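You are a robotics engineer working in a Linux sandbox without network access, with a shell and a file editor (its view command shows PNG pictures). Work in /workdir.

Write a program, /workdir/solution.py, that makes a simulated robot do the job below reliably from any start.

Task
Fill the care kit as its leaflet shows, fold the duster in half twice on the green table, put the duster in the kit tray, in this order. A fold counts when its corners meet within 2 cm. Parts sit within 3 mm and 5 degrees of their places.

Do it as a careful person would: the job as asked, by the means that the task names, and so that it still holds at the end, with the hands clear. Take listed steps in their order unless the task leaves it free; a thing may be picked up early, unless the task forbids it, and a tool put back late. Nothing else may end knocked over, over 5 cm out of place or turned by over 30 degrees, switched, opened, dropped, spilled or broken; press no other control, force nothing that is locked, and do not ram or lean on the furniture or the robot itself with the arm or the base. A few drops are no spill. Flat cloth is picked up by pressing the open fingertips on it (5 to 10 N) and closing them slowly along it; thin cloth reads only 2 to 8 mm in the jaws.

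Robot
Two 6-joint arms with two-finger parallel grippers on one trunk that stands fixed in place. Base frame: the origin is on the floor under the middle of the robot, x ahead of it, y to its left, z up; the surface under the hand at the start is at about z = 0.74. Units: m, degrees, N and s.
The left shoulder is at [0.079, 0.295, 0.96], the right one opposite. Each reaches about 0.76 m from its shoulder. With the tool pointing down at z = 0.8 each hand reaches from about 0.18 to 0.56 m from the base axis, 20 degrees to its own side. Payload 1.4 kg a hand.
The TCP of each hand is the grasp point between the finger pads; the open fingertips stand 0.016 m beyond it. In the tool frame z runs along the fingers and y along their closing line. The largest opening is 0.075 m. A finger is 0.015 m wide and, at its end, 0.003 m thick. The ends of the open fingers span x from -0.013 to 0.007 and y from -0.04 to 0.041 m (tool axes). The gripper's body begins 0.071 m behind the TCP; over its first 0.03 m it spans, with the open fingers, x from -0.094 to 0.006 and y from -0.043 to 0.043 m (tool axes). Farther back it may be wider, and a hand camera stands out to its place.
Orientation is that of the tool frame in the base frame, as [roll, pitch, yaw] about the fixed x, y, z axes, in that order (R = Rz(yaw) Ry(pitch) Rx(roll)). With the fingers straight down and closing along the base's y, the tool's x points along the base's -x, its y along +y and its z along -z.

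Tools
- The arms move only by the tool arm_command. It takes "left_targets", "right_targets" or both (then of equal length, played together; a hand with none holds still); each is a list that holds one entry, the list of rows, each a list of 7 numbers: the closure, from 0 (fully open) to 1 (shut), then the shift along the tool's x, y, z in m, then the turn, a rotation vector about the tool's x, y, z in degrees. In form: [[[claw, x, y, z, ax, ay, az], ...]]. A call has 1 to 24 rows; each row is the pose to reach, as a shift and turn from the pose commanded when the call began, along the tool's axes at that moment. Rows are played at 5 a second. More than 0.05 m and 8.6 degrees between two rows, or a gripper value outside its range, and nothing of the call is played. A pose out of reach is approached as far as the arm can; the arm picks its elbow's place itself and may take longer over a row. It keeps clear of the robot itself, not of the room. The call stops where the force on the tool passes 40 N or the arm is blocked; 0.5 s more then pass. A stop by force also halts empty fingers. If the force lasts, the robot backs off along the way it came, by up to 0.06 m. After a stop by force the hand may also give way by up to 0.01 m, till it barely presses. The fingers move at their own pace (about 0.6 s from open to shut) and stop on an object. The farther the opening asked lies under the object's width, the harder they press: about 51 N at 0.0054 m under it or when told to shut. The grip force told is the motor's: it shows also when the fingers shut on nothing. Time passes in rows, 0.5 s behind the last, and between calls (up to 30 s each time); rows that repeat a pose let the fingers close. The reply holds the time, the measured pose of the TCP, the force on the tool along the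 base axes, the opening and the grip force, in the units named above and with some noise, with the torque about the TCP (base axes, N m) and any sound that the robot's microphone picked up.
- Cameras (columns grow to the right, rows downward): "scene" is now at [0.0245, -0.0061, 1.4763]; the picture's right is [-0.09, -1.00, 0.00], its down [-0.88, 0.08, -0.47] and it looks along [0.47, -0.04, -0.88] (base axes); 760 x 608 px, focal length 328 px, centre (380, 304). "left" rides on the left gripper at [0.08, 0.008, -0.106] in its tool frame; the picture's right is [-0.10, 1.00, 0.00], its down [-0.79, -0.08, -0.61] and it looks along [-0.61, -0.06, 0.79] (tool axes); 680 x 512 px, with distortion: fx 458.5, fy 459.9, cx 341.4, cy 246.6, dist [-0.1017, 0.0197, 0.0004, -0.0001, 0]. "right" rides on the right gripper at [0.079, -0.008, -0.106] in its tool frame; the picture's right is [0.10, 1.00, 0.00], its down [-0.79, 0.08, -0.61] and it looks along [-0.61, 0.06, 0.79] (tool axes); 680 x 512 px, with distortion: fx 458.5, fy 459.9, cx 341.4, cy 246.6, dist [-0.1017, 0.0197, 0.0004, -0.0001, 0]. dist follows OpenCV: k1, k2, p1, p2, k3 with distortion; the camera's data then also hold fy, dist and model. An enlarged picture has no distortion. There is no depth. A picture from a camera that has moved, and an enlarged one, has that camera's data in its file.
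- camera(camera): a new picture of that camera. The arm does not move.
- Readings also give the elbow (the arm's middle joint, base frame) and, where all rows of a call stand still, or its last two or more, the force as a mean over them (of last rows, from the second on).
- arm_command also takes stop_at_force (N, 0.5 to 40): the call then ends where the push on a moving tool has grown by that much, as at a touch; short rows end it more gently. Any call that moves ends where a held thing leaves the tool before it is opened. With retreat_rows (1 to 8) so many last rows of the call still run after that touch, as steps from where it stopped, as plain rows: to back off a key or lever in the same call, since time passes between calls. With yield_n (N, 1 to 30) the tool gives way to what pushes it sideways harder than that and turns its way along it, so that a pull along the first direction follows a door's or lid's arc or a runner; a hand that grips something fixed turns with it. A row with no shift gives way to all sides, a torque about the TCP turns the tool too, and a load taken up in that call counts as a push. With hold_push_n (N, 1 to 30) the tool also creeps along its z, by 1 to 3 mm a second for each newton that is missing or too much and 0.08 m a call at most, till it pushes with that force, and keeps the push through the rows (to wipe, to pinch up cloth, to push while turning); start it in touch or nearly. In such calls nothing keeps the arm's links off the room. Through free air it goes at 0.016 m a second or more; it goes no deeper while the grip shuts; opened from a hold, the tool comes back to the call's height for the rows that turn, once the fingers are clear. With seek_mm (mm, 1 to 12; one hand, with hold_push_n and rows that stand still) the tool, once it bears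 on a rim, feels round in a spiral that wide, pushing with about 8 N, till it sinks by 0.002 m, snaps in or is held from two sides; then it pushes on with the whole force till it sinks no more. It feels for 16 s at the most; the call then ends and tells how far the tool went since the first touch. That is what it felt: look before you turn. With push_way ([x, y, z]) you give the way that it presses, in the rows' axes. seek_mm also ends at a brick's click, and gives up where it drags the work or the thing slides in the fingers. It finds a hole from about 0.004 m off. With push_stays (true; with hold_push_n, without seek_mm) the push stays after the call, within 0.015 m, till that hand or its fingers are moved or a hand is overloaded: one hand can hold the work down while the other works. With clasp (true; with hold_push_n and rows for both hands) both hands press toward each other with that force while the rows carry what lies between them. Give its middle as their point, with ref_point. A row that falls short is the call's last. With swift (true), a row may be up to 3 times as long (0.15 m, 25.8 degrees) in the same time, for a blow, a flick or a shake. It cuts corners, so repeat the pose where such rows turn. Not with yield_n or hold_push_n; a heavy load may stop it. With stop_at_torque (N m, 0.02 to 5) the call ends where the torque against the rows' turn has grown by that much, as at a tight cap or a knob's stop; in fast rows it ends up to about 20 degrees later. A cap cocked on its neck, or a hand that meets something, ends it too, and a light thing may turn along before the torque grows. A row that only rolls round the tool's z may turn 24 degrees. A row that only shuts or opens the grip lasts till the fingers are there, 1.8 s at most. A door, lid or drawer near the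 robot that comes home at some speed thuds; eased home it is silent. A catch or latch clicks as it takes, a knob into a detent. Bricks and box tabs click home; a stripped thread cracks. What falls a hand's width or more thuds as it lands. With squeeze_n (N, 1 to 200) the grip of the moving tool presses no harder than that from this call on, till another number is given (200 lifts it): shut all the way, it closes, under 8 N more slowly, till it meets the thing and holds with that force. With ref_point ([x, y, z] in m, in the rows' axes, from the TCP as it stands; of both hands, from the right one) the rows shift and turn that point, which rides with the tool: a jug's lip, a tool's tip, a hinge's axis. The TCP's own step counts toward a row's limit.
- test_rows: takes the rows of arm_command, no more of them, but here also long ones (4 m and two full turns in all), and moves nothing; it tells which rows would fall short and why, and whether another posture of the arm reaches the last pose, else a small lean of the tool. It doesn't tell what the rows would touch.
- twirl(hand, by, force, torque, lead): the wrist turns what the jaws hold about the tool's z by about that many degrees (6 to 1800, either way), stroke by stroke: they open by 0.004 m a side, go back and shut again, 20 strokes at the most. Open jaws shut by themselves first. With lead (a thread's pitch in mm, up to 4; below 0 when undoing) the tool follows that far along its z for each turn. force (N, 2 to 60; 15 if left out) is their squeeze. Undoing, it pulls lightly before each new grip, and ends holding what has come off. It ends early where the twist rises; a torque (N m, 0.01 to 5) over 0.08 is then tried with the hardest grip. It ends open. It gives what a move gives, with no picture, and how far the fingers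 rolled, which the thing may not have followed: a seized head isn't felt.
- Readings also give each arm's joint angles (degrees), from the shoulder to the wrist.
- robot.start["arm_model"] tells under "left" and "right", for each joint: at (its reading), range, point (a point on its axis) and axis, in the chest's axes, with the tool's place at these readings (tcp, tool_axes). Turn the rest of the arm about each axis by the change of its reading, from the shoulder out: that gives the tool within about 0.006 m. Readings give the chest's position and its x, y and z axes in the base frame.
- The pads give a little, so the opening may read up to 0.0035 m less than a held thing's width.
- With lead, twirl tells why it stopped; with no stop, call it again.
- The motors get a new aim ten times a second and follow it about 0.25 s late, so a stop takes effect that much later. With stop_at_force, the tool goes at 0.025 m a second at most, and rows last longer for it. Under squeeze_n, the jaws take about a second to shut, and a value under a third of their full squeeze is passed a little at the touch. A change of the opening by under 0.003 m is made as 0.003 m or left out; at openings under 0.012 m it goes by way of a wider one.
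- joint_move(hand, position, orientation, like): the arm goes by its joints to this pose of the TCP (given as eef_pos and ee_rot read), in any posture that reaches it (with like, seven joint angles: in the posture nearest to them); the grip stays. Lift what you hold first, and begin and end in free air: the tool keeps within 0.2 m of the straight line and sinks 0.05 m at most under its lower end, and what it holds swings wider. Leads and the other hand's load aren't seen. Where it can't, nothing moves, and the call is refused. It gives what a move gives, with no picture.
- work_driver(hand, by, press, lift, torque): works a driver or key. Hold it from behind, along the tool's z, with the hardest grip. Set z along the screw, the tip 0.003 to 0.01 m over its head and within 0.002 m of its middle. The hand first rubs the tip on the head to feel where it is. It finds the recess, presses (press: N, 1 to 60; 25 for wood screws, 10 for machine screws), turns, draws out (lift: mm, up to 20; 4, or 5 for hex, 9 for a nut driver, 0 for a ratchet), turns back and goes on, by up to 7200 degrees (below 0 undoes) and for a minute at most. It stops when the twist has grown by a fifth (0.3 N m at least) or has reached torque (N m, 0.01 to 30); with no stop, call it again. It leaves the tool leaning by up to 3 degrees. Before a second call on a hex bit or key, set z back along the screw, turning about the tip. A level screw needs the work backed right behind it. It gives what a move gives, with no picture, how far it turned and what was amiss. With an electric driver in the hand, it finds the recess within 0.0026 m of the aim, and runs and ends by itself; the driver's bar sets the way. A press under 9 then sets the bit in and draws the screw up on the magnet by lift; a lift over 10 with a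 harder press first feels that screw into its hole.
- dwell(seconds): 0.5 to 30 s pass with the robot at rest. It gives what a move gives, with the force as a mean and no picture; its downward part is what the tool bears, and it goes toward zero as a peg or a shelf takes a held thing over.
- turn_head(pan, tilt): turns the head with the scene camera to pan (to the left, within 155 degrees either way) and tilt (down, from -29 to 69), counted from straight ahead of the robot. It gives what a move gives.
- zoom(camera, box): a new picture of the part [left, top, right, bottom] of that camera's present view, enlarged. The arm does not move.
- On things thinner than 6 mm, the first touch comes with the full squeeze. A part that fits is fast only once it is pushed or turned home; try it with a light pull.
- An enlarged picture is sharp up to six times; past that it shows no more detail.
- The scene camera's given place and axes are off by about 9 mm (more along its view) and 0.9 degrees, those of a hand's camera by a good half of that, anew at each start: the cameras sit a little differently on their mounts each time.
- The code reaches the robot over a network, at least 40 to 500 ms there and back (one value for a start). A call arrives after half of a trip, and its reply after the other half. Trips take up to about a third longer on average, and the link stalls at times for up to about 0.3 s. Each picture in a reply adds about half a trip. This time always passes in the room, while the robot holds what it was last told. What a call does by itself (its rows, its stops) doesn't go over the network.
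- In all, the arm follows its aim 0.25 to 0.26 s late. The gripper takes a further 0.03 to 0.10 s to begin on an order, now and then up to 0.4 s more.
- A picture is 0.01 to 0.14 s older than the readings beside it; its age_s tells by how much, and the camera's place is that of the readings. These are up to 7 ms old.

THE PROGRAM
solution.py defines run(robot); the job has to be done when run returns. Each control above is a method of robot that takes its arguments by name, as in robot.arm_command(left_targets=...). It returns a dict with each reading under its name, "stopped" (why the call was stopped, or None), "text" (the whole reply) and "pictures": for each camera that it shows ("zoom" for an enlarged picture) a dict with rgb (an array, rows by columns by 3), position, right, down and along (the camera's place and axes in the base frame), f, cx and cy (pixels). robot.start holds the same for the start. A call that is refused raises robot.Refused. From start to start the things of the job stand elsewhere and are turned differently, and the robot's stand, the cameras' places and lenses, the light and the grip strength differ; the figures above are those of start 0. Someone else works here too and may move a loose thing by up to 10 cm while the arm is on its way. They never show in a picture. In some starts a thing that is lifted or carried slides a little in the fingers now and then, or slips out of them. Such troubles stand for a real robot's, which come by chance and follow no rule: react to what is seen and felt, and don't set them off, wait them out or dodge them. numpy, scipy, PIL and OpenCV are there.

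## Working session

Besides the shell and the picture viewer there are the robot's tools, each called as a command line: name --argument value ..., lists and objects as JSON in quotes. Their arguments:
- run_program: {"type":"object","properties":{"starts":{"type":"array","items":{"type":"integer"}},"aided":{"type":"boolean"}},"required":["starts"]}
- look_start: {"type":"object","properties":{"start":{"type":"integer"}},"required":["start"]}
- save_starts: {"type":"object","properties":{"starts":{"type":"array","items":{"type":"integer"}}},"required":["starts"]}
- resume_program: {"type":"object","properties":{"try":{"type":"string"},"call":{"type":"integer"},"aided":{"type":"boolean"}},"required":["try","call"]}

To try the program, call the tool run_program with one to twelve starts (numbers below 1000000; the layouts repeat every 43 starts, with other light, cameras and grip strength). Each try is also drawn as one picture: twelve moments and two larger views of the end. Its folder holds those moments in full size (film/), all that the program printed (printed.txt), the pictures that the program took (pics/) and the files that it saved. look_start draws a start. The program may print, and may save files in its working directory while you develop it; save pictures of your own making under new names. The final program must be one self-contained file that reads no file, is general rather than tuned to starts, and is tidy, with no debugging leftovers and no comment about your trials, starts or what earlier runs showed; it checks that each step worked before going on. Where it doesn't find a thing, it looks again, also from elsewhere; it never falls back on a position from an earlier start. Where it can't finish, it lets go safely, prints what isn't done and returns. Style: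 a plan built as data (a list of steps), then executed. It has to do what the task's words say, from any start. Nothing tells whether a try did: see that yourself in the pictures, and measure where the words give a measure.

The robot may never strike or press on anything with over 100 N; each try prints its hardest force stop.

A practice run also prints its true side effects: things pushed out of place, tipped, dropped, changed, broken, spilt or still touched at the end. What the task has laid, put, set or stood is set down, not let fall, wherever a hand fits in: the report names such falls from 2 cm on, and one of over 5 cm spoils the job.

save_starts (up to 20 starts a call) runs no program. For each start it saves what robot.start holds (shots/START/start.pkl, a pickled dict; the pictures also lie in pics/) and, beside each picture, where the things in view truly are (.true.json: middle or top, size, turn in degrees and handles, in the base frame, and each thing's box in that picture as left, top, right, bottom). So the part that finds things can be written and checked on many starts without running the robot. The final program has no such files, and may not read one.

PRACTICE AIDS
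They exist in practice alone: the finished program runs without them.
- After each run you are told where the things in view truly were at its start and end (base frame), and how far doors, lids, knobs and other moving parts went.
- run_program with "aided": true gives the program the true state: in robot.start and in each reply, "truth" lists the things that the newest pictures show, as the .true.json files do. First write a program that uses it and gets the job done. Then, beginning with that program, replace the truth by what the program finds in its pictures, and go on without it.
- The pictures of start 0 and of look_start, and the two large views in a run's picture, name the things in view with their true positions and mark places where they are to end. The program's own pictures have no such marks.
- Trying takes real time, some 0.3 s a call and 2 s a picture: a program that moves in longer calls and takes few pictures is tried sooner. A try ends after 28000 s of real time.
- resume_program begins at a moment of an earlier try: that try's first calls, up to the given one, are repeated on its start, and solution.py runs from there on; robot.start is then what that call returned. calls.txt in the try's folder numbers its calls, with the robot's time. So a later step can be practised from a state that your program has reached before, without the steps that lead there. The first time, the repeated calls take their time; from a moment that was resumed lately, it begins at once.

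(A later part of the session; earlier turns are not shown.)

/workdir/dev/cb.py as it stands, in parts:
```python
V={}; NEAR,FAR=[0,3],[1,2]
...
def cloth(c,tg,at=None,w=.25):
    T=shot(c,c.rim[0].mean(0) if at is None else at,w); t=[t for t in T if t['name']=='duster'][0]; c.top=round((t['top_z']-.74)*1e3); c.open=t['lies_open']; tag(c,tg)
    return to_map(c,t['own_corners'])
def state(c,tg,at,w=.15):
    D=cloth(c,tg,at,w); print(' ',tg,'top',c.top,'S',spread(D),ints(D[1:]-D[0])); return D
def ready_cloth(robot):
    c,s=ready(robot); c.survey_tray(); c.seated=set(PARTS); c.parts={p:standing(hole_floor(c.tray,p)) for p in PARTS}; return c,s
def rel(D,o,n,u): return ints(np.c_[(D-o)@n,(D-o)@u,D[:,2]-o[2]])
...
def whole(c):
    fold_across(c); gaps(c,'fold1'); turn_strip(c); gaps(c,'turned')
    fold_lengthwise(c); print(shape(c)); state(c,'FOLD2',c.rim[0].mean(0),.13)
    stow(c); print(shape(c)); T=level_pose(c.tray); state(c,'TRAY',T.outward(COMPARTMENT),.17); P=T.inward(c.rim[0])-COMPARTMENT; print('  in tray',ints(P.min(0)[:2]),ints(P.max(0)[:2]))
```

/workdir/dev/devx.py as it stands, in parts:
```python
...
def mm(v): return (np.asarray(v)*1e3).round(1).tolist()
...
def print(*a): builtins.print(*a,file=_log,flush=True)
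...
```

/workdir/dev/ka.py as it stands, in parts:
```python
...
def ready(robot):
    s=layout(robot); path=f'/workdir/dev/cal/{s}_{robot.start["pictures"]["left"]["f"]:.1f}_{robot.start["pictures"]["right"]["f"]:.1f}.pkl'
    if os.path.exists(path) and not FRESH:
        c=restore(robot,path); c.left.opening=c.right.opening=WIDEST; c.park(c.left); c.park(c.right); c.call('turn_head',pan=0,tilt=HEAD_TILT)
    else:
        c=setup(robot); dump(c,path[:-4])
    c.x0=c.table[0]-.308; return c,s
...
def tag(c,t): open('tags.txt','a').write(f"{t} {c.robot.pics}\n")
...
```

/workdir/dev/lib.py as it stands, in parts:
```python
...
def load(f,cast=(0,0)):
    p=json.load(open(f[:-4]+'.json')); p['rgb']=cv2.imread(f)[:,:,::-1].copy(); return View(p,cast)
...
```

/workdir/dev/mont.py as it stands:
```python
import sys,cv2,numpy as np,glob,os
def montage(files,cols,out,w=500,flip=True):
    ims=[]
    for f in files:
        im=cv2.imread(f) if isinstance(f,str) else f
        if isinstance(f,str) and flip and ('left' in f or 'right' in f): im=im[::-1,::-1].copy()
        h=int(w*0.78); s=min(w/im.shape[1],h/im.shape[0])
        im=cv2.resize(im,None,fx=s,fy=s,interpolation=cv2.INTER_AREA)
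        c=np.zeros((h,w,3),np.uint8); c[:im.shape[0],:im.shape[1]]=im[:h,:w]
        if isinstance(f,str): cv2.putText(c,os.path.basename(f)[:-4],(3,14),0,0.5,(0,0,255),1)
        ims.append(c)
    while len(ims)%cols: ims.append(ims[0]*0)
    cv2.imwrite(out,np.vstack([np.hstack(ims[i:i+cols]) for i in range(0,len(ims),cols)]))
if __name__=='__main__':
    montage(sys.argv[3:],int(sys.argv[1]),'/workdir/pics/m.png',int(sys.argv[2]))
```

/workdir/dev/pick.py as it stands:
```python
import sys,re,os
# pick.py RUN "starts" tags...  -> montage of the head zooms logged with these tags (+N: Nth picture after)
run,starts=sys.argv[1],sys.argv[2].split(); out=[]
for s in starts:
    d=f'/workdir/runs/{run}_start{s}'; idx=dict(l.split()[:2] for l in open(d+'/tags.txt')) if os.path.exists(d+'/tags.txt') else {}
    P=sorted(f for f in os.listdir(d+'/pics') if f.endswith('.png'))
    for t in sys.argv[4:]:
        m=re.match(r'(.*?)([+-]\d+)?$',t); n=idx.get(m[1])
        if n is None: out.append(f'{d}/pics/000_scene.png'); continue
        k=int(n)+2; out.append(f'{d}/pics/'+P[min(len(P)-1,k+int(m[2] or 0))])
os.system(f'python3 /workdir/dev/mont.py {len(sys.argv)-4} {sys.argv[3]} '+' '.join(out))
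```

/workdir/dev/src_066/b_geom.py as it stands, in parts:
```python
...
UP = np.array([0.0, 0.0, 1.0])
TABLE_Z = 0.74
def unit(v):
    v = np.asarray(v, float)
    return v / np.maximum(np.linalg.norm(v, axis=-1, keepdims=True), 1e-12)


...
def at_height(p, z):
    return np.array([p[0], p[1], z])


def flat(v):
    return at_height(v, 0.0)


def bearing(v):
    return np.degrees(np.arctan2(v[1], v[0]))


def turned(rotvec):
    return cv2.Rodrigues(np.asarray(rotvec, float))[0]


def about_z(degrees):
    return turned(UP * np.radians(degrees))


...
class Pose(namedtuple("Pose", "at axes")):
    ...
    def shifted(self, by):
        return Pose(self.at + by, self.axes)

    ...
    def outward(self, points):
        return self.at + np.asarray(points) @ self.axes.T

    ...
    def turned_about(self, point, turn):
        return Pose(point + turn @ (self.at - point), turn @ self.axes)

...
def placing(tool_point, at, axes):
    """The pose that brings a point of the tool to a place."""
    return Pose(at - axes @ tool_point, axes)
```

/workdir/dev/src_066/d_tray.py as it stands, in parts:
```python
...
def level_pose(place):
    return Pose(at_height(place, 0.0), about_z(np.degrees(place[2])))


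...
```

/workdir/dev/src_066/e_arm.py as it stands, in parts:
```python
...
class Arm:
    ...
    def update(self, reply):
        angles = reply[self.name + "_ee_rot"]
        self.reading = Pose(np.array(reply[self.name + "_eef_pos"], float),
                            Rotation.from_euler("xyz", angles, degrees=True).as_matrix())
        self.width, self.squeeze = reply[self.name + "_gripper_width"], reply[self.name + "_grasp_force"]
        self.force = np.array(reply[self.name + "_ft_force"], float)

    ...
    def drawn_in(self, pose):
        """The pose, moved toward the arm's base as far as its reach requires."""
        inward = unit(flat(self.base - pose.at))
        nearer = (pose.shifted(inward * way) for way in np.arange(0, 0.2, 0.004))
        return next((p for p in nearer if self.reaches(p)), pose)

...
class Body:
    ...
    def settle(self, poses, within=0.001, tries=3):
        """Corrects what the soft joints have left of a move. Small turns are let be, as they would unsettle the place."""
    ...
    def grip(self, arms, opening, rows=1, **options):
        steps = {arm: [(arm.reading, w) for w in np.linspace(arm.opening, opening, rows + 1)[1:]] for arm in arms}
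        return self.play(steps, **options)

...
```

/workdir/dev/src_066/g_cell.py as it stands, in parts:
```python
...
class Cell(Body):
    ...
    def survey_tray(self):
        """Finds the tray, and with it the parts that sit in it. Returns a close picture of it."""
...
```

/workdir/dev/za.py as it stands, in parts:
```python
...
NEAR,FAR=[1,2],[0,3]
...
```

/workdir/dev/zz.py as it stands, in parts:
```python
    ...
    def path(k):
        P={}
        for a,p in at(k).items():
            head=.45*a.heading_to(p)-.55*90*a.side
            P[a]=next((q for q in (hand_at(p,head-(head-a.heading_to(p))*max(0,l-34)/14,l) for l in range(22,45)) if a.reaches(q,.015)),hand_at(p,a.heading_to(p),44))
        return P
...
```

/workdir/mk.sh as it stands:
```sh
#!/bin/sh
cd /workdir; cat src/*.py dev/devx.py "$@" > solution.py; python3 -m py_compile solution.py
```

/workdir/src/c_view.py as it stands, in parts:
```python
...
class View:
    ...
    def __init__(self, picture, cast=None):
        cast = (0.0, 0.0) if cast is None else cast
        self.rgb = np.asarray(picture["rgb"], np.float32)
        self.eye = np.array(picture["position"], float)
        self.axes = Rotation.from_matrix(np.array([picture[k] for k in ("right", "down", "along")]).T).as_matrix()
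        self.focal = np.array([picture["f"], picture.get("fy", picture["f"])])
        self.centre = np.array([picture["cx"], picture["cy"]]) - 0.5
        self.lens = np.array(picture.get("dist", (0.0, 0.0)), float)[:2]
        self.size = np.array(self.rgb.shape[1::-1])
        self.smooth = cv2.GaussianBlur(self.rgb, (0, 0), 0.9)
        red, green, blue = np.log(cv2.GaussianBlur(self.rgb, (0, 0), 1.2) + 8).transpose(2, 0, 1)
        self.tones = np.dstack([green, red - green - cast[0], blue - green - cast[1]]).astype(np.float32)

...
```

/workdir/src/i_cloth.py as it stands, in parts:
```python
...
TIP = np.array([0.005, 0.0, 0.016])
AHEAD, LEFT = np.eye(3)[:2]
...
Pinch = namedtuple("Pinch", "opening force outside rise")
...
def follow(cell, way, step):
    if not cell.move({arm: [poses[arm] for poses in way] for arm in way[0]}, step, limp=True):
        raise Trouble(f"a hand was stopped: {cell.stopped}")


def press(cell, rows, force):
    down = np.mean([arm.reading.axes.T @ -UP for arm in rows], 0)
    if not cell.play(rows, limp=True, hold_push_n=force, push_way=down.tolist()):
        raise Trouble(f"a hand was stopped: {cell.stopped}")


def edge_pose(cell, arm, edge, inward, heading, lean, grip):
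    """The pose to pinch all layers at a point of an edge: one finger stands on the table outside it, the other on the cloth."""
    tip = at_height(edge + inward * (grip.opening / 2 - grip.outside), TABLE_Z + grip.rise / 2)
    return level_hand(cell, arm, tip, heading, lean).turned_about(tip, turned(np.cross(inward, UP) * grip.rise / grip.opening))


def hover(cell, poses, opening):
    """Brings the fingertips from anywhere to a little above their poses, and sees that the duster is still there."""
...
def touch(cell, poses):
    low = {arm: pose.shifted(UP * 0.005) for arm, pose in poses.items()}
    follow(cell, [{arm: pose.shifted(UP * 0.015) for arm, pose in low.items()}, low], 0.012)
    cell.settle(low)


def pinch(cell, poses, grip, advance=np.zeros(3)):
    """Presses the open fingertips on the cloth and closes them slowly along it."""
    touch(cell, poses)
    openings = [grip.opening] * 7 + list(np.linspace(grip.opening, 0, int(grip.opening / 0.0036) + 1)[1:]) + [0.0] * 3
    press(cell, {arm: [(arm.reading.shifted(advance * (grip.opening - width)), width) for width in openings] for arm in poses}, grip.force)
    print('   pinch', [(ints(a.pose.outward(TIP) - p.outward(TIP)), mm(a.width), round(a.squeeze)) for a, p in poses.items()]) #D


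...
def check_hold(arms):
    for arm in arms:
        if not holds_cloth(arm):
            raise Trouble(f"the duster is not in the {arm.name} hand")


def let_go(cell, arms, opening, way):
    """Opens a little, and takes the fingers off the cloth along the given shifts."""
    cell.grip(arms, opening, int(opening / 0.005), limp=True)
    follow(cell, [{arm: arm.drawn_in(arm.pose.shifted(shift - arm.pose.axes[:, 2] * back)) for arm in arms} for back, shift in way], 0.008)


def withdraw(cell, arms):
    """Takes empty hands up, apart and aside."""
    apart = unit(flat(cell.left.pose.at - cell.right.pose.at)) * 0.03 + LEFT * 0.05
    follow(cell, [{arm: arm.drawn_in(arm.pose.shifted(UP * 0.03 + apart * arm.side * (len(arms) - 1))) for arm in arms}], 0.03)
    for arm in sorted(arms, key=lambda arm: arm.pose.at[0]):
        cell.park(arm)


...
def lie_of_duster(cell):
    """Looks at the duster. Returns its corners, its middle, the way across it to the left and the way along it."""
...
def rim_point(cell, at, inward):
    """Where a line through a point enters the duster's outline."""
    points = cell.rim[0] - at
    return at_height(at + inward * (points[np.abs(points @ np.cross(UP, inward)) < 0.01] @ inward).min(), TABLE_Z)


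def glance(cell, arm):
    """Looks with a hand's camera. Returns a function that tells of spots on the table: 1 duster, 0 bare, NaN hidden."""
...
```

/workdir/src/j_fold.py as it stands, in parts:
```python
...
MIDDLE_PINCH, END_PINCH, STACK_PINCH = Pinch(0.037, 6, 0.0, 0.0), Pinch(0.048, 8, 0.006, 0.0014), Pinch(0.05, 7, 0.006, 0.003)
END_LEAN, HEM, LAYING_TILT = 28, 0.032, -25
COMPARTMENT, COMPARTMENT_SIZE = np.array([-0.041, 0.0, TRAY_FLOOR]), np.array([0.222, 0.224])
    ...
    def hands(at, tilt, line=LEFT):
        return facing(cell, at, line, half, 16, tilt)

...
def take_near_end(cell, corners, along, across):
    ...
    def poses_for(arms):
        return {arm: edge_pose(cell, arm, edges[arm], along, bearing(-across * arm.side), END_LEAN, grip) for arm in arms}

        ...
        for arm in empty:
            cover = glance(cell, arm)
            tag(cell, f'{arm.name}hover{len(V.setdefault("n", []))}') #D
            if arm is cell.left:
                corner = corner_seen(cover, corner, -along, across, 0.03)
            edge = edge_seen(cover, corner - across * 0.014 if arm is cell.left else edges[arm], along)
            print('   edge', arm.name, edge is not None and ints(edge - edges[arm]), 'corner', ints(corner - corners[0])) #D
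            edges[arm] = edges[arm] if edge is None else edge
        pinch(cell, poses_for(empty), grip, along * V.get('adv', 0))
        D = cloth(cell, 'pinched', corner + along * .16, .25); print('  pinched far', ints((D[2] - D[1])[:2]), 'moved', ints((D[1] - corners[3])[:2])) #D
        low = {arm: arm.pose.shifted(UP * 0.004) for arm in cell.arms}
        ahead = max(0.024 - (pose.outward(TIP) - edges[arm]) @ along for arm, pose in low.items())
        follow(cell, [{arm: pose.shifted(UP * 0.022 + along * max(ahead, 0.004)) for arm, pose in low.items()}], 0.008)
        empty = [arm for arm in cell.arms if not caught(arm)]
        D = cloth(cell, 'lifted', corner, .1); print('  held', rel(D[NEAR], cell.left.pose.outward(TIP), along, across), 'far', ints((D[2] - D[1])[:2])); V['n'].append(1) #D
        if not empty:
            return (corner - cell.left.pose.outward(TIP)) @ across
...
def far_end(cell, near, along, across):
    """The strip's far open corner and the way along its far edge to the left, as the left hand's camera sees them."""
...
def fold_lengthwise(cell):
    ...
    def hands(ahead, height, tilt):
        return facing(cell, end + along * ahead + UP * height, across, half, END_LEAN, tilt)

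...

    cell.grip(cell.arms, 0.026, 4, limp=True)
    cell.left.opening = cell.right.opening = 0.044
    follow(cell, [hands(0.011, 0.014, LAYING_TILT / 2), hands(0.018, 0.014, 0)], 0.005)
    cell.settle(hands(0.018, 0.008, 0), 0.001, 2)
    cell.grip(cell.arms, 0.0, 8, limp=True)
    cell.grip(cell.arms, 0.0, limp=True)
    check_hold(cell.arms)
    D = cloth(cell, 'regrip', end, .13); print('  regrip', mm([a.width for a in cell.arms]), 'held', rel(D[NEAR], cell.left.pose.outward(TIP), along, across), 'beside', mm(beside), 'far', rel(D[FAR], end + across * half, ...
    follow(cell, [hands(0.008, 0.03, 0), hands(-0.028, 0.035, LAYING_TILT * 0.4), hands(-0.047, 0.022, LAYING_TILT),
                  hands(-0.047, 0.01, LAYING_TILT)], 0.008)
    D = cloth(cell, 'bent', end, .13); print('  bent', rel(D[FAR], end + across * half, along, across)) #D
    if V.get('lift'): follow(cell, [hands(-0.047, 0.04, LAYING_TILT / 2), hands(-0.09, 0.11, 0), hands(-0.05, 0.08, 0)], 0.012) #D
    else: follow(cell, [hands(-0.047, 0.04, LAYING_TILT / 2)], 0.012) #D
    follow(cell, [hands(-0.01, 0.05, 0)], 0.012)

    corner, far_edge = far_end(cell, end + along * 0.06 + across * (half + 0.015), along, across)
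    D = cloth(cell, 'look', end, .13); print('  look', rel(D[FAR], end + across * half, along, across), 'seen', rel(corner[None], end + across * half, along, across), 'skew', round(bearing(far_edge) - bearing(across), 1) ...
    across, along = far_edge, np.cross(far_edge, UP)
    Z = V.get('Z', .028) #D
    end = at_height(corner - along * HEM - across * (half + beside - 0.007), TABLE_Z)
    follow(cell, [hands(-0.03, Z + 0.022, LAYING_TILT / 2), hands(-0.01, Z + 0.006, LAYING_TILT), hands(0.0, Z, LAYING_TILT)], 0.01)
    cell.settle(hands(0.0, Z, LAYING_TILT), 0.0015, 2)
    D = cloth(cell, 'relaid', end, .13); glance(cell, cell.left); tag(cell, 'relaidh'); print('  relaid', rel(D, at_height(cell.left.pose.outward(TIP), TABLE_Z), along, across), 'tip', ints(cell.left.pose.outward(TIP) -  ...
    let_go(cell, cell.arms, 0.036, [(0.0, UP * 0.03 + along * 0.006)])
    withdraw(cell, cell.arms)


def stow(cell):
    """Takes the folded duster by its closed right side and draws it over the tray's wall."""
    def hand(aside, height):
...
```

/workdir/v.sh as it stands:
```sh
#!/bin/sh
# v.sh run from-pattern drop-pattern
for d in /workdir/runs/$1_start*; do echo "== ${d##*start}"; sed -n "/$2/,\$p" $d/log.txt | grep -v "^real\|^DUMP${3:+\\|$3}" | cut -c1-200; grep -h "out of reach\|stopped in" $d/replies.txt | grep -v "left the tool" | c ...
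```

run_program --starts '[14,28,10,22,0,9]' --aided true

```text
start 14: the program ran to its end; ended at 201 s after 122 calls; force stops 0; side effects: none; picture: runs/071_start14/film.png
truly, at the start (base frame, m): polish tin middle [0.423, 0.418, 0.755], turned 28.0 degrees; oil bottle middle [0.679, 0.383, 0.779], turned -144.0 degrees; buffing brush middle [0.544, 0.39, 0.759], turned 39.0 degrees; filler stick middle [0.738, 0.304, 0.765], turned 170.0 degrees; filler stick middle [0.523, 0.318, 0.765], turned 159.0 degrees; duster middle [0.537, 0.109, 0.74], its own corners [[0.358, 0.264, 0.741], [0.383, -0.058, 0.741], [0.705, -0.04, 0.741], [0.68, 0.282, 0.741]], 100% lying open; green table top [0.635, 0.03, 0.74], turned -90.0 degrees; kit tray top [0.489, -0.236, 0.745], turned -90.0 degrees; kit tray middle [0.53, -0.236, 0.753], turned -90.0 degrees
truly, at the end (base frame, m): polish tin middle [0.423, 0.418, 0.755], turned 28.0 degrees; oil bottle middle [0.679, 0.383, 0.779], turned -144.0 degrees; buffing brush middle [0.544, 0.39, 0.759], turned 39.0 degrees; filler stick middle [0.738, 0.304, 0.765], turned 170.0 degrees; filler stick middle [0.523, 0.318, 0.765], turned 159.0 degrees; duster middle [0.459, -0.203, 0.751], its own corners [[0.483, -0.12, 0.779], [0.473, -0.106, 0.793], [0.478, -0.111, 0.792], [0.491, -0.124, 0.772]], 27% lying open; green table top [0.635, 0.03, 0.74], turned -90.0 degrees; kit tray top [0.489, -0.236, 0.745], turned -90.0 degrees

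start 28: the program ran to its end; ended at 154 s after 82 calls; force stops 0; side effects: duster is still touched; picture: runs/071_start28/film.png
truly, at the start (base frame, m): polish tin middle [0.632, 0.287, 0.755], turned 166.0 degrees; oil bottle middle [0.336, 0.251, 0.779], turned -75.0 degrees; buffing brush middle [0.282, 0.401, 0.759], turned -177.0 degrees; filler stick middle [0.551, 0.331, 0.765], turned 133.0 degrees; filler stick middle [0.334, 0.373, 0.765], turned -18.0 degrees; duster middle [0.435, 0.049, 0.74], its own corners [[0.238, 0.181, 0.741], [0.303, -0.136, 0.741], [0.621, -0.077, 0.741], [0.556, 0.239, 0.741]], 100% lying open; green table top [0.535, -0.02, 0.74], turned -90.0 degrees; kit tray top [0.389, -0.286, 0.745], turned -90.0 degrees; kit tray middle [0.43, -0.286, 0.753], turned -90.0 degrees
truly, at the end (base frame, m): polish tin middle [0.632, 0.287, 0.755], turned 166.0 degrees; oil bottle middle [0.336, 0.251, 0.779], turned -75.0 degrees; buffing brush middle [0.282, 0.401, 0.759], turned -177.0 degrees; filler stick middle [0.551, 0.331, 0.765], turned 133.0 degrees; filler stick middle [0.334, 0.373, 0.765], turned -18.0 degrees; duster middle [0.373, 0.009, 0.752], its own corners [[0.41, 0.077, 0.806], [0.458, 0.083, 0.741], [0.457, 0.093, 0.741], [0.41, 0.07, 0.8]], 28% lying open; green table top [0.535, -0.02, 0.74], turned -90.0 degrees; kit tray top [0.389, -0.286, 0.745], turned -90.0 degrees; kit tray middle [0.43, -0.286, 0.753], turned -90.0 degrees; care kit leaflet middle [0.734, -0.212, 0.873], turned -90.0 degrees

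start 10: the program ran to its end; ended at 199 s after 120 calls; force stops 0; side effects: none; picture: runs/071_start10/film.png
truly, at the start (base frame, m): polish tin middle [0.428, 0.342, 0.755], turned -80.0 degrees; oil bottle middle [0.648, 0.422, 0.779], turned -50.0 degrees; buffing brush middle [0.514, 0.308, 0.759], turned -131.0 degrees; filler stick middle [0.561, 0.388, 0.765], turned 73.0 degrees; filler stick middle [0.338, 0.396, 0.765], turned 82.0 degrees; duster middle [0.489, 0.084, 0.74], its own corners [[0.312, 0.242, 0.741], [0.333, -0.081, 0.741], [0.655, -0.067, 0.741], [0.635, 0.256, 0.741]], 100% lying open; green table top [0.585, 0.03, 0.74], turned -90.0 degrees; kit tray top [0.439, -0.236, 0.745], turned -90.0 degrees; kit tray middle [0.48, -0.236, 0.753], turned -90.0 degrees
truly, at the end (base frame, m): polish tin middle [0.428, 0.342, 0.755], turned -80.0 degrees; oil bottle middle [0.648, 0.422, 0.779], turned -50.0 degrees; buffing brush middle [0.514, 0.308, 0.759], turned -131.0 degrees; filler stick middle [0.561, 0.388, 0.765], turned 73.0 degrees; filler stick middle [0.338, 0.396, 0.765], turned 82.0 degrees; duster middle [0.42, -0.224, 0.75], its own corners [[0.463, -0.125, 0.75], [0.473, -0.127, 0.746], [0.472, -0.133, 0.747], [0.471, -0.131, 0.749]], 25% lying open; green table top [0.585, 0.03, 0.74], turned -90.0 degrees; kit tray top [0.439, -0.236, 0.745], turned -90.0 degrees

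start 22: the program ran to its end; ended at 185 s after 121 calls; force stops 0; side effects: none; picture: runs/071_start22/film.png
truly, at the start (base frame, m): polish tin middle [0.339, 0.359, 0.755], turned -154.0 degrees; oil bottle middle [0.567, 0.349, 0.779], turned 108.0 degrees; buffing brush middle [0.57, 0.228, 0.759], turned -84.0 degrees; filler stick middle [0.458, 0.405, 0.765], turned 178.0 degrees; filler stick middle [0.417, 0.304, 0.765], turned 162.0 degrees; duster middle [0.378, 0.077, 0.74], its own corners [[0.201, 0.235, 0.741], [0.221, -0.088, 0.741], [0.544, -0.074, 0.741], [0.524, 0.248, 0.741]], 100% lying open; green table top [0.485, 0.03, 0.74], turned -90.0 degrees; kit tray top [0.339, -0.236, 0.745], turned -90.0 degrees; kit tray middle [0.38, -0.236, 0.753], turned -90.0 degrees; care kit leaflet middle [0.682, -0.091, 0.873], turned -87.0 degrees
truly, at the end (base frame, m): polish tin middle [0.339, 0.359, 0.755], turned -154.0 degrees; oil bottle middle [0.567, 0.349, 0.779], turned 108.0 degrees; buffing brush middle [0.57, 0.228, 0.759], turned -84.0 degrees; filler stick middle [0.458, 0.405, 0.765], turned 178.0 degrees; filler stick middle [0.417, 0.304, 0.765], turned 162.0 degrees; duster middle [0.343, -0.241, 0.749], its own corners [[0.426, -0.173, 0.748], [0.428, -0.168, 0.746], [0.431, -0.177, 0.747], [0.429, -0.185, 0.748]], 26% lying open; green table top [0.485, 0.03, 0.74], turned -90.0 degrees; kit tray top [0.339, -0.236, 0.745], turned -90.0 degrees

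start 0: the program ran to its end; ended at 211 s after 125 calls; force stops 0; side effects: none; picture: runs/071_start0/film.png
truly, at the start (base frame, m): polish tin middle [0.356, 0.335, 0.755], turned 120.0 degrees; oil bottle middle [0.445, 0.283, 0.779], turned 68.0 degrees; buffing brush middle [0.637, 0.288, 0.759], turned 42.0 degrees; filler stick middle [0.701, 0.227, 0.765], turned -64.0 degrees; filler stick middle [0.264, 0.264, 0.765], turned -78.0 degrees; duster middle [0.423, 0.032, 0.74], its own corners [[0.253, 0.196, 0.741], [0.262, -0.128, 0.741], [0.585, -0.125, 0.741], [0.576, 0.198, 0.741]], 100% lying open; green table top [0.535, -0.02, 0.74], turned -90.0 degrees; kit tray top [0.389, -0.286, 0.745], turned -90.0 degrees; kit tray middle [0.43, -0.286, 0.753], turned -90.0 degrees
truly, at the end (base frame, m): polish tin middle [0.356, 0.335, 0.755], turned 120.0 degrees; oil bottle middle [0.445, 0.283, 0.779], turned 68.0 degrees; buffing brush middle [0.637, 0.288, 0.759], turned 42.0 degrees; filler stick middle [0.701, 0.227, 0.765], turned -64.0 degrees; filler stick middle [0.264, 0.264, 0.765], turned -78.0 degrees; duster middle [0.377, -0.261, 0.751], its own corners [[0.43, -0.18, 0.768], [0.419, -0.175, 0.776], [0.432, -0.175, 0.764], [0.433, -0.182, 0.761]], 26% lying open; green table top [0.535, -0.02, 0.74], turned -90.0 degrees; kit tray top [0.389, -0.286, 0.745], turned -90.0 degrees

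start 9: the program ran to its end; ended at 219 s after 123 calls; force stops 0; side effects: none; picture: runs/071_start9/film.png
truly, at the start (base frame, m): polish tin middle [0.685, 0.394, 0.755], turned -11.0 degrees; oil bottle middle [0.376, 0.381, 0.779], turned -39.0 degrees; buffing brush middle [0.436, 0.351, 0.759], turned -90.0 degrees; filler stick middle [0.611, 0.43, 0.765], turned 170.0 degrees; filler stick middle [0.433, 0.45, 0.765], turned 130.0 degrees; duster middle [0.51, 0.149, 0.74], its own corners [[0.331, 0.304, 0.741], [0.356, -0.019, 0.741], [0.679, 0.001, 0.741], [0.653, 0.323, 0.741]], 100% lying open; green table top [0.585, 0.08, 0.74], turned -90.0 degrees; kit tray top [0.439, -0.186, 0.745], turned -90.0 degrees; kit tray middle [0.48, -0.186, 0.753], turned -90.0 degrees
truly, at the end (base frame, m): polish tin middle [0.685, 0.394, 0.755], turned -11.0 degrees; oil bottle middle [0.376, 0.381, 0.779], turned -39.0 degrees; buffing brush middle [0.436, 0.351, 0.759], turned -90.0 degrees; filler stick middle [0.611, 0.43, 0.765], turned 170.0 degrees; filler stick middle [0.433, 0.45, 0.765], turned 130.0 degrees; duster middle [0.423, -0.17, 0.751], its own corners [[0.478, -0.086, 0.753], [0.472, -0.075, 0.764], [0.48, -0.078, 0.757], [0.486, -0.096, 0.751]], 27% lying open; green table top [0.585, 0.08, 0.74], turned -90.0 degrees; kit tray top [0.439, -0.186, 0.745], turned -90.0 degrees
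```

```bash
cd /workdir && ./v.sh 071 '^V' 'bare\|edge \|left behind\|far edge\|^sides\|^turned' | cut -c1-150 | sed 's/ sides.*//' ; python3 dev/pick.py 071 "14 28 10 22 0 9" 230 bent far FOLD2 nip across TRAY
```

```text
== 0
V {'adv': 0.5, 'H': 0.07, 'adv2': 0.5, 'off': 0.015}
   pinch [('[2,-1,0]', 1.8, 52), ('[1,0,-2]', 1.8, 51)]
fold1 GAPS [-4,-7] [-1,-6] angle -89
   pinch [('[23,-7,-1]', 3.2, 38), ('[23,8,-2]', 3.5, 36)]
  pinched far [5,0] moved [-8,-4]
  held [[-2,15,0],[-2,9,3]] far [5,0]
  regrip [2.0, 2.0] held [[1,15,13],[1,9,12]] beside 15.8 far [[55,8,1],[60,7,1]]
  bent [[57,-1,1],[62,-3,1]]
  look [[57,-1,1],[61,-3,1]] seen [[60,-4,1]] skew -1.6
  relaid [[6,13,39],[29,11,1],[33,9,1],[7,7,38]] tip [1,1,28] tilt -21
  FOLD2 top 24 S 15.7 [[6,-3,-11],[10,-5,-11],[3,-7,-1]]
   pinch [('[14,14,-2]', 2.0, 36)]
  nipped top 30 S 12.8 [[3,-1,-9],[6,-4,-9],[-1,-8,1]]
  up top 91 S 14.5 [[5,0,-11],[9,-3,-11],[2,-8,-1]]
  across top 96 S 35.6 [[-14,17,-28],[-3,8,-15],[-2,-2,-1]]
  TRAY top 36 S 21.7 [[-11,5,8],[2,5,-4],[3,-2,-7]]
  in tray [-102,-81] [93,107]
== 10
V {'adv': 0.5, 'H': 0.055, 'turn': 10}
   pinch [('[4,-1,1]', 1.9, 58), ('[0,0,-2]', 1.9, 58)]
fold1 GAPS [-3,-6] [0,-6] angle -90
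   pinch [('[22,-6,0]', 3.3, 37), ('[27,8,-2]', 2.6, 58)]
  pinched far [1,1] moved [-10,-8]
  held [[-1,15,0],[-1,11,4]] far [2,1]
  regrip [1.9, 1.9] held [[1,20,13],[2,16,12]] beside 17.9 far [[65,1,1],[67,1,2]]
  bent [[64,-6,1],[66,-6,2]]
  look [[66,-8,1],[67,-8,2]] seen [[64,-10,1]] skew -3.7
  relaid [[5,18,38],[34,12,1],[35,12,2],[5,14,37]] tip [-1,1,27] tilt -18
  FOLD2 top 26 S 14.0 [[8,-10,-5],[9,-10,-4],[6,-7,-2]]
   pinch [('[5,6,-3]', 2.6, 24)]
  nipped top 28 S 13.2 [[10,-7,-3],[11,-7,-2],[7,-6,0]]
  up top 75 S 12.6 [[10,-6,-3],[10,-7,-3],[7,-6,0]]
  across top 83 S 16.6 [[8,-3,-8],[9,-7,-12],[7,-6,-8]]
  TRAY top 39 S 12.4 [[10,-2,-4],[9,-8,-3],[8,-6,-1]]
  in tray [-100,-85] [84,108]
== 14
V {'adv': 0.5, 'H': 0.055, 'adv2': 0.5}
   pinch [('[3,0,-1]', 1.8, 56), ('[4,5,-3]', 1.8, 56)]
fold1 GAPS [-4,-6] [-1,-5] angle -89
   pinch [('[20,-7,-2]', 3.0, 56), ('[27,6,-2]', 3.2, 35)]
  pinched far [4,-2] moved [-15,-30]
  held [[0,12,1],[0,7,5]] far [5,-3]
  regrip [1.9, 1.9] held [[1,13,14],[2,7,13]] beside 16.2 far [[61,3,1],[64,2,1]]
  bent [[61,-5,1],[64,-7,1]]
  look [[62,-6,1],[64,-8,1]] seen [[63,-10,1]] skew -5.7
  relaid [[2,13,42],[31,12,1],[33,11,1],[2,8,40]] tip [0,0,28] tilt -3
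  FOLD2 top 23 S 12.1 [[7,-5,-4],[9,-7,-4],[5,-10,-2]]
   pinch [('[15,12,-3]', 2.7, 34)]
  nipped top 28 S 11.0 [[7,-2,-4],[9,-5,-4],[4,-9,-2]]
  up top 74 S 11.7 [[9,0,-4],[11,-1,-4],[8,-8,-2]]
  across top 85 S 31.3 [[-6,16,-23],[-2,12,-23],[7,-6,-5]]
  TRAY top 53 S 33.0 [[-10,14,14],[-5,9,13],[8,-4,-7]]
  in tray [-99,-80] [85,121]
== 22
V {'adv': 0.25, 'H': 0.055, 'off': 0.015}
   pinch [('[2,-2,2]', 1.7, 56), ('[1,2,-1]', 1.7, 48)]
fold1 GAPS [-2,-7] [1,-5] angle -91
   pinch [('[14,-8,2]', 3.6, 34), ('[15,8,-1]', 3.0, 56)]
  pinched far [4,2] moved [-11,-3]
  held [[-1,15,-2],[0,12,0]] far [4,2]
  regrip [1.7, 2.0] held [[2,15,13],[2,12,13]] beside 17.3 far [[56,10,1],[60,13,2]]
  bent [[54,6,1],[57,7,2]]
  look [[54,7,1],[57,7,2]] seen [[55,3,1]] skew 1.9
  relaid [[9,13,41],[33,14,1],[36,14,2],[9,10,39]] tip [-1,0,28] tilt -24
  FOLD2 top 27 S 6.5 [[3,0,-3],[6,0,-2],[4,-5,-1]]
   pinch [('[4,7,-2]', 2.3, 56)]
  nipped top 30 S 9.1 [[3,2,-3],[4,0,-3],[2,-7,-2]]
  up top 76 S 9.4 [[3,1,-3],[4,-2,-3],[1,-8,-1]]
  across top 81 S 16.1 [[2,3,-2],[4,-6,-1],[2,-13,0]]
  TRAY top 40 S 17.1 [[2,5,-2],[5,-4,-1],[3,-12,0]]
  in tray [-71,-99] [95,82]
== 28
V {'adv': 0.5, 'lift': 1, 'H': 0.07, 'turn': -10}
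   pinch [('[2,-2,1]', 1.8, 60), ('[2,1,-2]', 1.7, 60)]
fold1 GAPS [-3,-7] [1,-6] angle -89
   pinch [('[23,-9,0]', 2.9, 39), ('[26,7,-2]', 4.7, 17)]
  pinched far [-5,12] moved [-9,-1]
  held [[-1,14,2],[-1,8,4]] far [-5,12]
  regrip [1.6, 2.0] held [[1,15,14],[2,8,9]] beside 17.7 far [[39,24,1],[37,34,2]]
  bent [[39,21,1],[37,31,1]]
_lengthwise(c); print(shape(c)); state(c,'FOLD2',c.rim[0].mean(0),.13)
    ~~~~~~~~~~~~~~~^^^
  File "solution.py", line 1645, in fold_lengthwise
                       ~~~~~~~^^^^^^^^^^^^^^^^^^^^^^^^^^^^^^^^^^^^^^^^^^^^^^^^^^^^^^^^^^^^^^^^^^^
  File "solution.py", line 1601, in far_end
    corner = corner_seen(cover, near, along, across, 0.06)
  File "solution.py", line 1511, in corner_seen
    raise Trouble("the duster's corner was not seen")
<run_path>.Trouble: the duster's corner was not seen

== 9
V {'adv': 0.25, 'lift': 1, 'H': 0.045}
   pinch [('[1,1,0]', 1.9, 54), ('[0,4,-2]', 1.8, 54)]
fold1 GAPS [-5,-6] [-1,-5] angle -89
   pinch [('[14,-3,0]', 3.0, 42), ('[14,7,-2]', 7.9, 56)]
  pinched far [5,0] moved [-11,-3]
  held [[-2,16,0],[-2,8,3]] far [5,1]
  regrip [1.8, 1.9] held [[0,15,13],[0,5,13]] beside 14.7 far [[51,16,1],[56,17,2]]
  bent [[47,15,1],[52,14,1]]
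  look [[47,14,1],[52,13,1]] seen [[51,12,1]] skew 5.7
  relaid [[5,14,40],[27,9,1],[32,8,1],[5,3,39]] tip [1,1,28] tilt -20
  FOLD2 top 23 S 15.6 [[8,-7,-3],[13,-8,-3],[7,-12,2]]
   pinch [('[5,7,-3]', 2.6, 38)]
  nipped top 33 S 13.3 [[9,-3,-3],[12,-5,-3],[6,-11,2]]
  up top 69 S 14.5 [[11,1,-3],[14,-2,-3],[8,-12,1]]
  across top 77 S 30.4 [[-7,10,11],[1,4,4],[7,-7,-10]]
  TRAY top 33 S 28.4 [[-6,11,11],[2,8,4],[8,-10,-2]]
  in tray [-100,-86] [88,110]
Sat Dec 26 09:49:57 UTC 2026
```

View /workdir/pics/m.png

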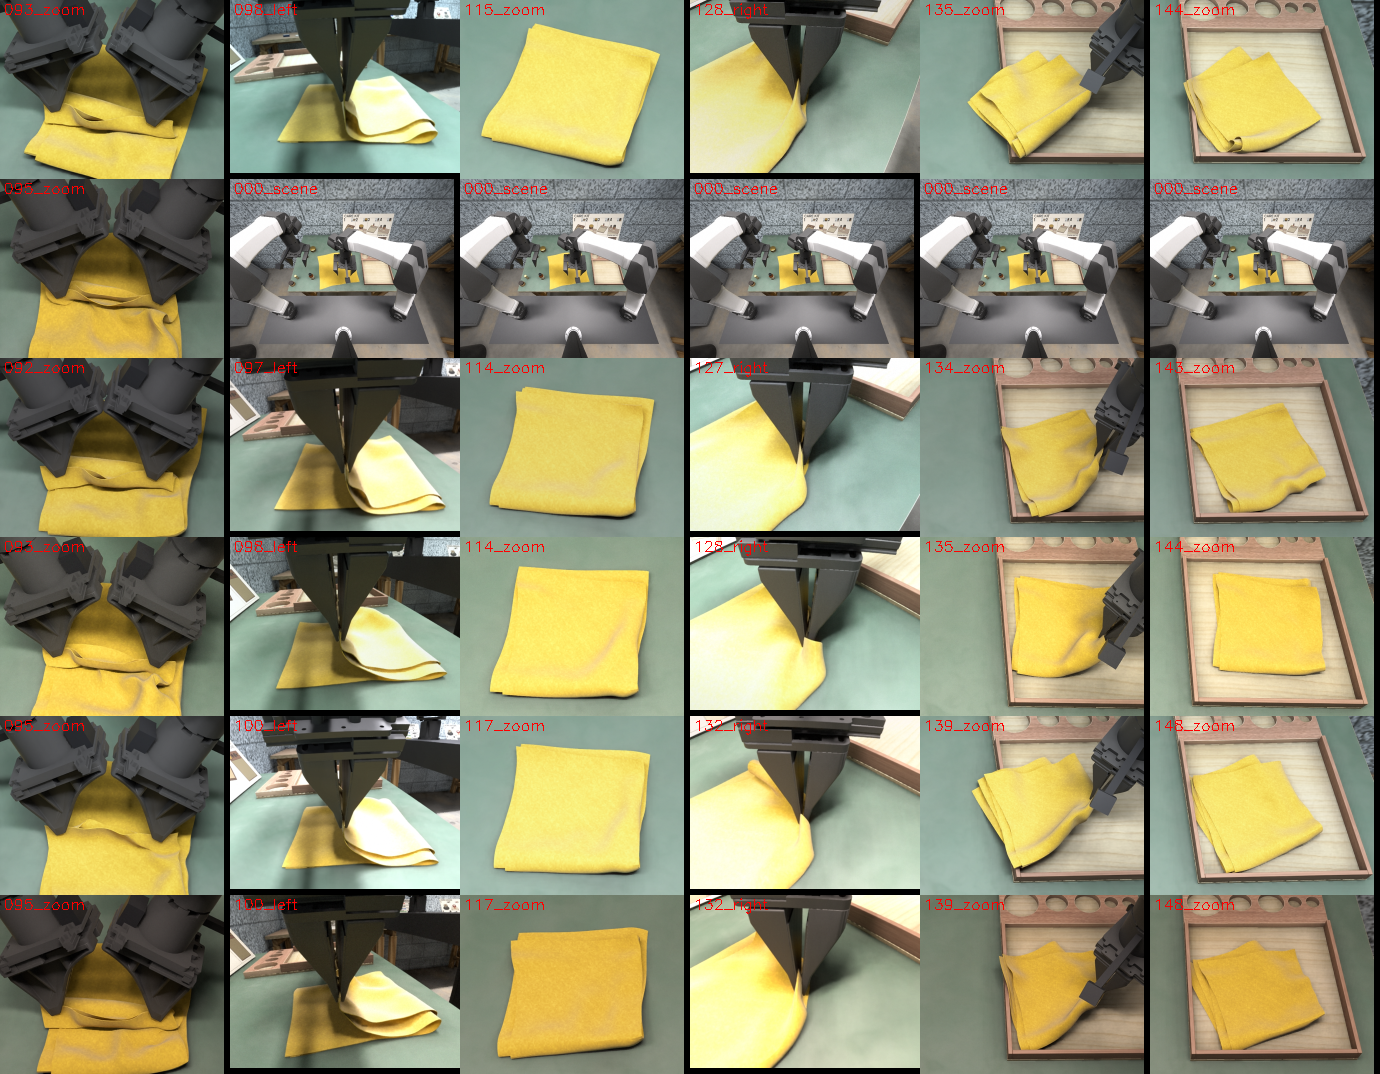

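```bash
cd /workdir && ls runs/071_start28/pics/*.png | tail -4; python3 dev/pick.py 071 "28" 450 bent+1 leftlift0 rightlift0 pinched
```

```text
runs/071_start28/pics/081_zoom.png
runs/071_start28/pics/093_zoom.png
runs/071_start28/pics/095_zoom.png
runs/071_start28/pics/100_left.png
```

View /workdir/pics/m.png

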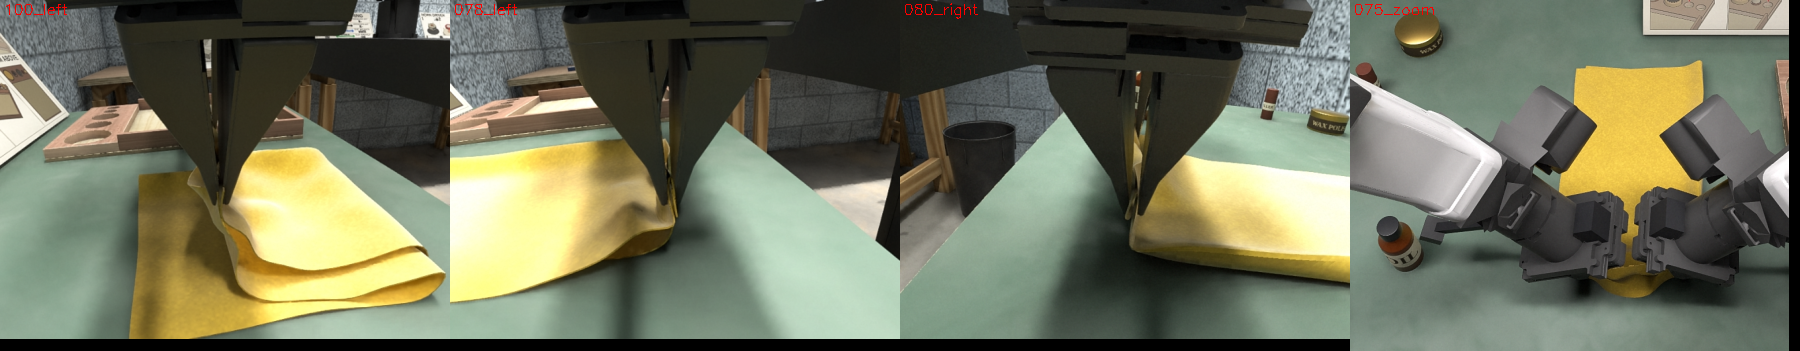

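```bash
cd /workdir
python3 - <<'E'
p='/workdir/src/j_fold.py'; s=open(p).read()
a=s.index("    D = cloth(cell, 'regrip', end, .13)"); b=s.index("    cell.settle(hands(0.0, Z, LAYING_TILT)")
s=s[:a]+"""    corner, far_edge = far_end(cell, end + along * 0.06 + across * (half + 0.015), along, across)
    D = cloth(cell, 'regrip', end, .13); print('  regrip', mm([a.width for a in cell.arms]), 'held', rel(D[NEAR], cell.left.pose.outward(TIP), along, across), 'beside', mm(beside), 'far', rel(D[FAR], end + across * half, along, across)) #D
    end = at_height(corner - along * 0.06 - across * (half + beside), TABLE_Z)
    follow(cell, [hands(0.008, 0.03, 0), hands(-0.028, 0.035, LAYING_TILT * 0.4), hands(-0.047, 0.022, LAYING_TILT),
                  hands(-0.047, 0.01, LAYING_TILT)], 0.008)
    follow(cell, [hands(-0.047, 0.04, LAYING_TILT / 2), hands(-0.005, 0.042, 0)], 0.012)

    corner, far_edge = far_end(cell, corner, along, across)
    D = cloth(cell, 'look', end, .13); print('  look', rel(D[FAR], end + across * half, along, across), 'seen', rel(corner[None], end + across * half, along, across), 'skew', round(bearing(far_edge) - bearing(across), 1)) #D
    across, along = far_edge, np.cross(far_edge, UP)
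    Z = V.get('Z', .028) #D
    end = at_height(corner - along * HEM - across * (half + beside - 0.005), TABLE_Z)
    follow(cell, [hands(-0.025, Z + 0.014, LAYING_TILT / 2), hands(-0.01, Z + 0.006, LAYING_TILT), hands(0.0, Z, LAYING_TILT)], 0.01)
"""+s[b:]
s=s.replace("END_LEAN, HEM, LAYING_TILT = 28, 0.032, -25","END_LEAN, HEM, LAYING_TILT = 28, 0.029, -25")
s=s.replace("pinch(cell, poses_for(empty), grip, along * V.get('adv', 0))","pinch(cell, poses_for(empty), grip, along * V.get('adv', 0), across * V.get('out', 0))")
open(p,'w').write(s)
p='/workdir/src/i_cloth.py'; s=open(p).read()
a=s.index("def pinch("); b=s.index("    print('   pinch'")
s=s[:a]+'''def pinch(cell, poses, grip, advance=np.zeros(3), outward=np.zeros(3), keep=np.zeros(3)):
    """Presses the open fingertips on the cloth and closes them slowly along it."""
    def row(arm, index, width):
        turn = turned(np.cross(keep, UP) * (grip.rise / max(width, 0.022) - grip.rise / grip.opening))
        shift = advance * (grip.opening - width) + outward * arm.side * np.clip((index - 1) / 5, 0, 1)
        return arm.reading.turned_about(arm.reading.outward(TIP), turn).shifted(shift), width

    touch(cell, poses)
    openings = [grip.opening] * 7 + list(np.linspace(grip.opening, 0, int(grip.opening / 0.0036) + 1)[1:]) + [0.0] * 3
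    press(cell, {arm: [row(arm, *step) for step in enumerate(openings)] for arm in poses}, grip.force)
'''+s[b:]
open(p,'w').write(s)
p='/workdir/dev/ka.py'; s=open(p).read()
s=s.replace("""_{robot.start["pictures"]["left"]["f"]:.1f}_{robot.start["pictures"]["right"]["f"]:.1f}.pkl'""","""_{sig(robot.start)}.pkl'""")
s+='''
def sig(S): return int(S['pictures']['scene']['rgb'][:200].mean())
'''
open(p,'w').write(s)
import pickle,os,glob
for f in glob.glob('/workdir/dev/cal/*.pkl'):
    n=os.path.basename(f).split('_')[0]
    P=pickle.load(open(f'/workdir/shots/{n}/start.pkl','rb'))['pictures']; m=P['scene']['rgb'][:200].mean(); new=f"/workdir/dev/cal/{n}_{int(m)}.pkl"; os.rename(f,new); print(new,m,P['scene']['position'])
E
cat > dev/cc.py <<'E'
def stow(cell):
    cell.survey_tray(); arm,tray=cell.right,level_pose(cell.tray)
    corners,middle,across,_=lie_of_duster(cell); along=np.cross(across,UP); H=V['H']; grip=Pinch(V.get('w',.046),7,.008,.003)
    inward=unit(along*V.get('diag',0)+across); at=corners[1]+along*V.get('off',0); head=bearing(inward)-90; lean=4
    pose=edge_pose(cell,arm,rim_point(cell,at,inward),inward,head,lean,grip)
    hover(cell,{arm:pose},grip.opening); pinch(cell,{arm:pose},grip,inward*V.get('adv2',0),keep=inward); check_hold([arm])
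    state(cell,'nipped',middle,.13)
    tip=arm.pose.outward(TIP); turn=bearing(tray.axes[:,0])-bearing(along)
    goal=tray.outward(COMPARTMENT+(.014,0,0))+about_z(turn)@flat(tip-middle); d=tray.axes[:,1]
    def hand(p,extra=0): return {arm:arm.drawn_in(placing(TIP,p,about_z(turn+extra)@pose.axes))}
    T=V.get('turn',0); over=goal+d*.8*H+UP*(H-.005)
    follow(cell,[{arm:arm.pose.shifted(UP*.03)}],.008); glance(cell,arm); tag(cell,'nip')
    follow(cell,[hand(tip+UP*H*.8-d*.01),hand(tip+UP*H-d*.03,T*.5)],.008)
    state(cell,'up',tray.outward(COMPARTMENT+LEFT*.17),.17)
    follow(cell,[hand((tip+UP*H+over)/2,T),hand(over,T)],.008)
    state(cell,'across',tray.outward(COMPARTMENT+LEFT*.07),.17)
    follow(cell,[hand(goal+d*(.8*h-.006)+UP*h,T*h/H) for h in (.035,.016,.008)],.008)
    let_go(cell,[arm],.03,[(.012,UP*0),(.05,UP*0)]); withdraw(cell,[arm])
def experiment(robot):
    c,s=ready_cloth(robot)
    V.update({14:dict(adv=.3,out=.007,H=.055,adv2=.3,off=.045),28:dict(adv=.3,out=.007,H=.07,off=.045,adv2=.5),10:dict(adv=.3,out=.007,H=.055,off=.07,adv2=.3),22:dict(adv=.3,out=.004,H=.055,off=.045),0:dict(adv=.3,out=.004,H=.07,adv2=.3,off=.07),9:dict(adv=.3,out=.01,H=.055,off=.03,turn=-10,adv2=.3)}[s]); print('V',V)
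    whole(c)
E
./mk.sh dev/ka.py dev/cb.py dev/cc.py
```

```text
/workdir/dev/cal/0_145.pkl 145.28610745614034 [ 0.0245 -0.0061  1.4763]
/workdir/dev/cal/22_146.pkl 146.64955701754386 [0.0255 0.006  1.4772]
/workdir/dev/cal/28_138.pkl 138.50259649122808 [ 2.5600e-02 -2.0000e-04  1.4771e+00]
/workdir/dev/cal/10_131.pkl 131.25895614035088 [0.0287 0.0028 1.4801]
/workdir/dev/cal/9_120.pkl 120.87259429824562 [0.0227 0.009  1.475 ]
/workdir/dev/cal/14_145.pkl 145.7323706140351 [0.0272 0.0071 1.4789]
```

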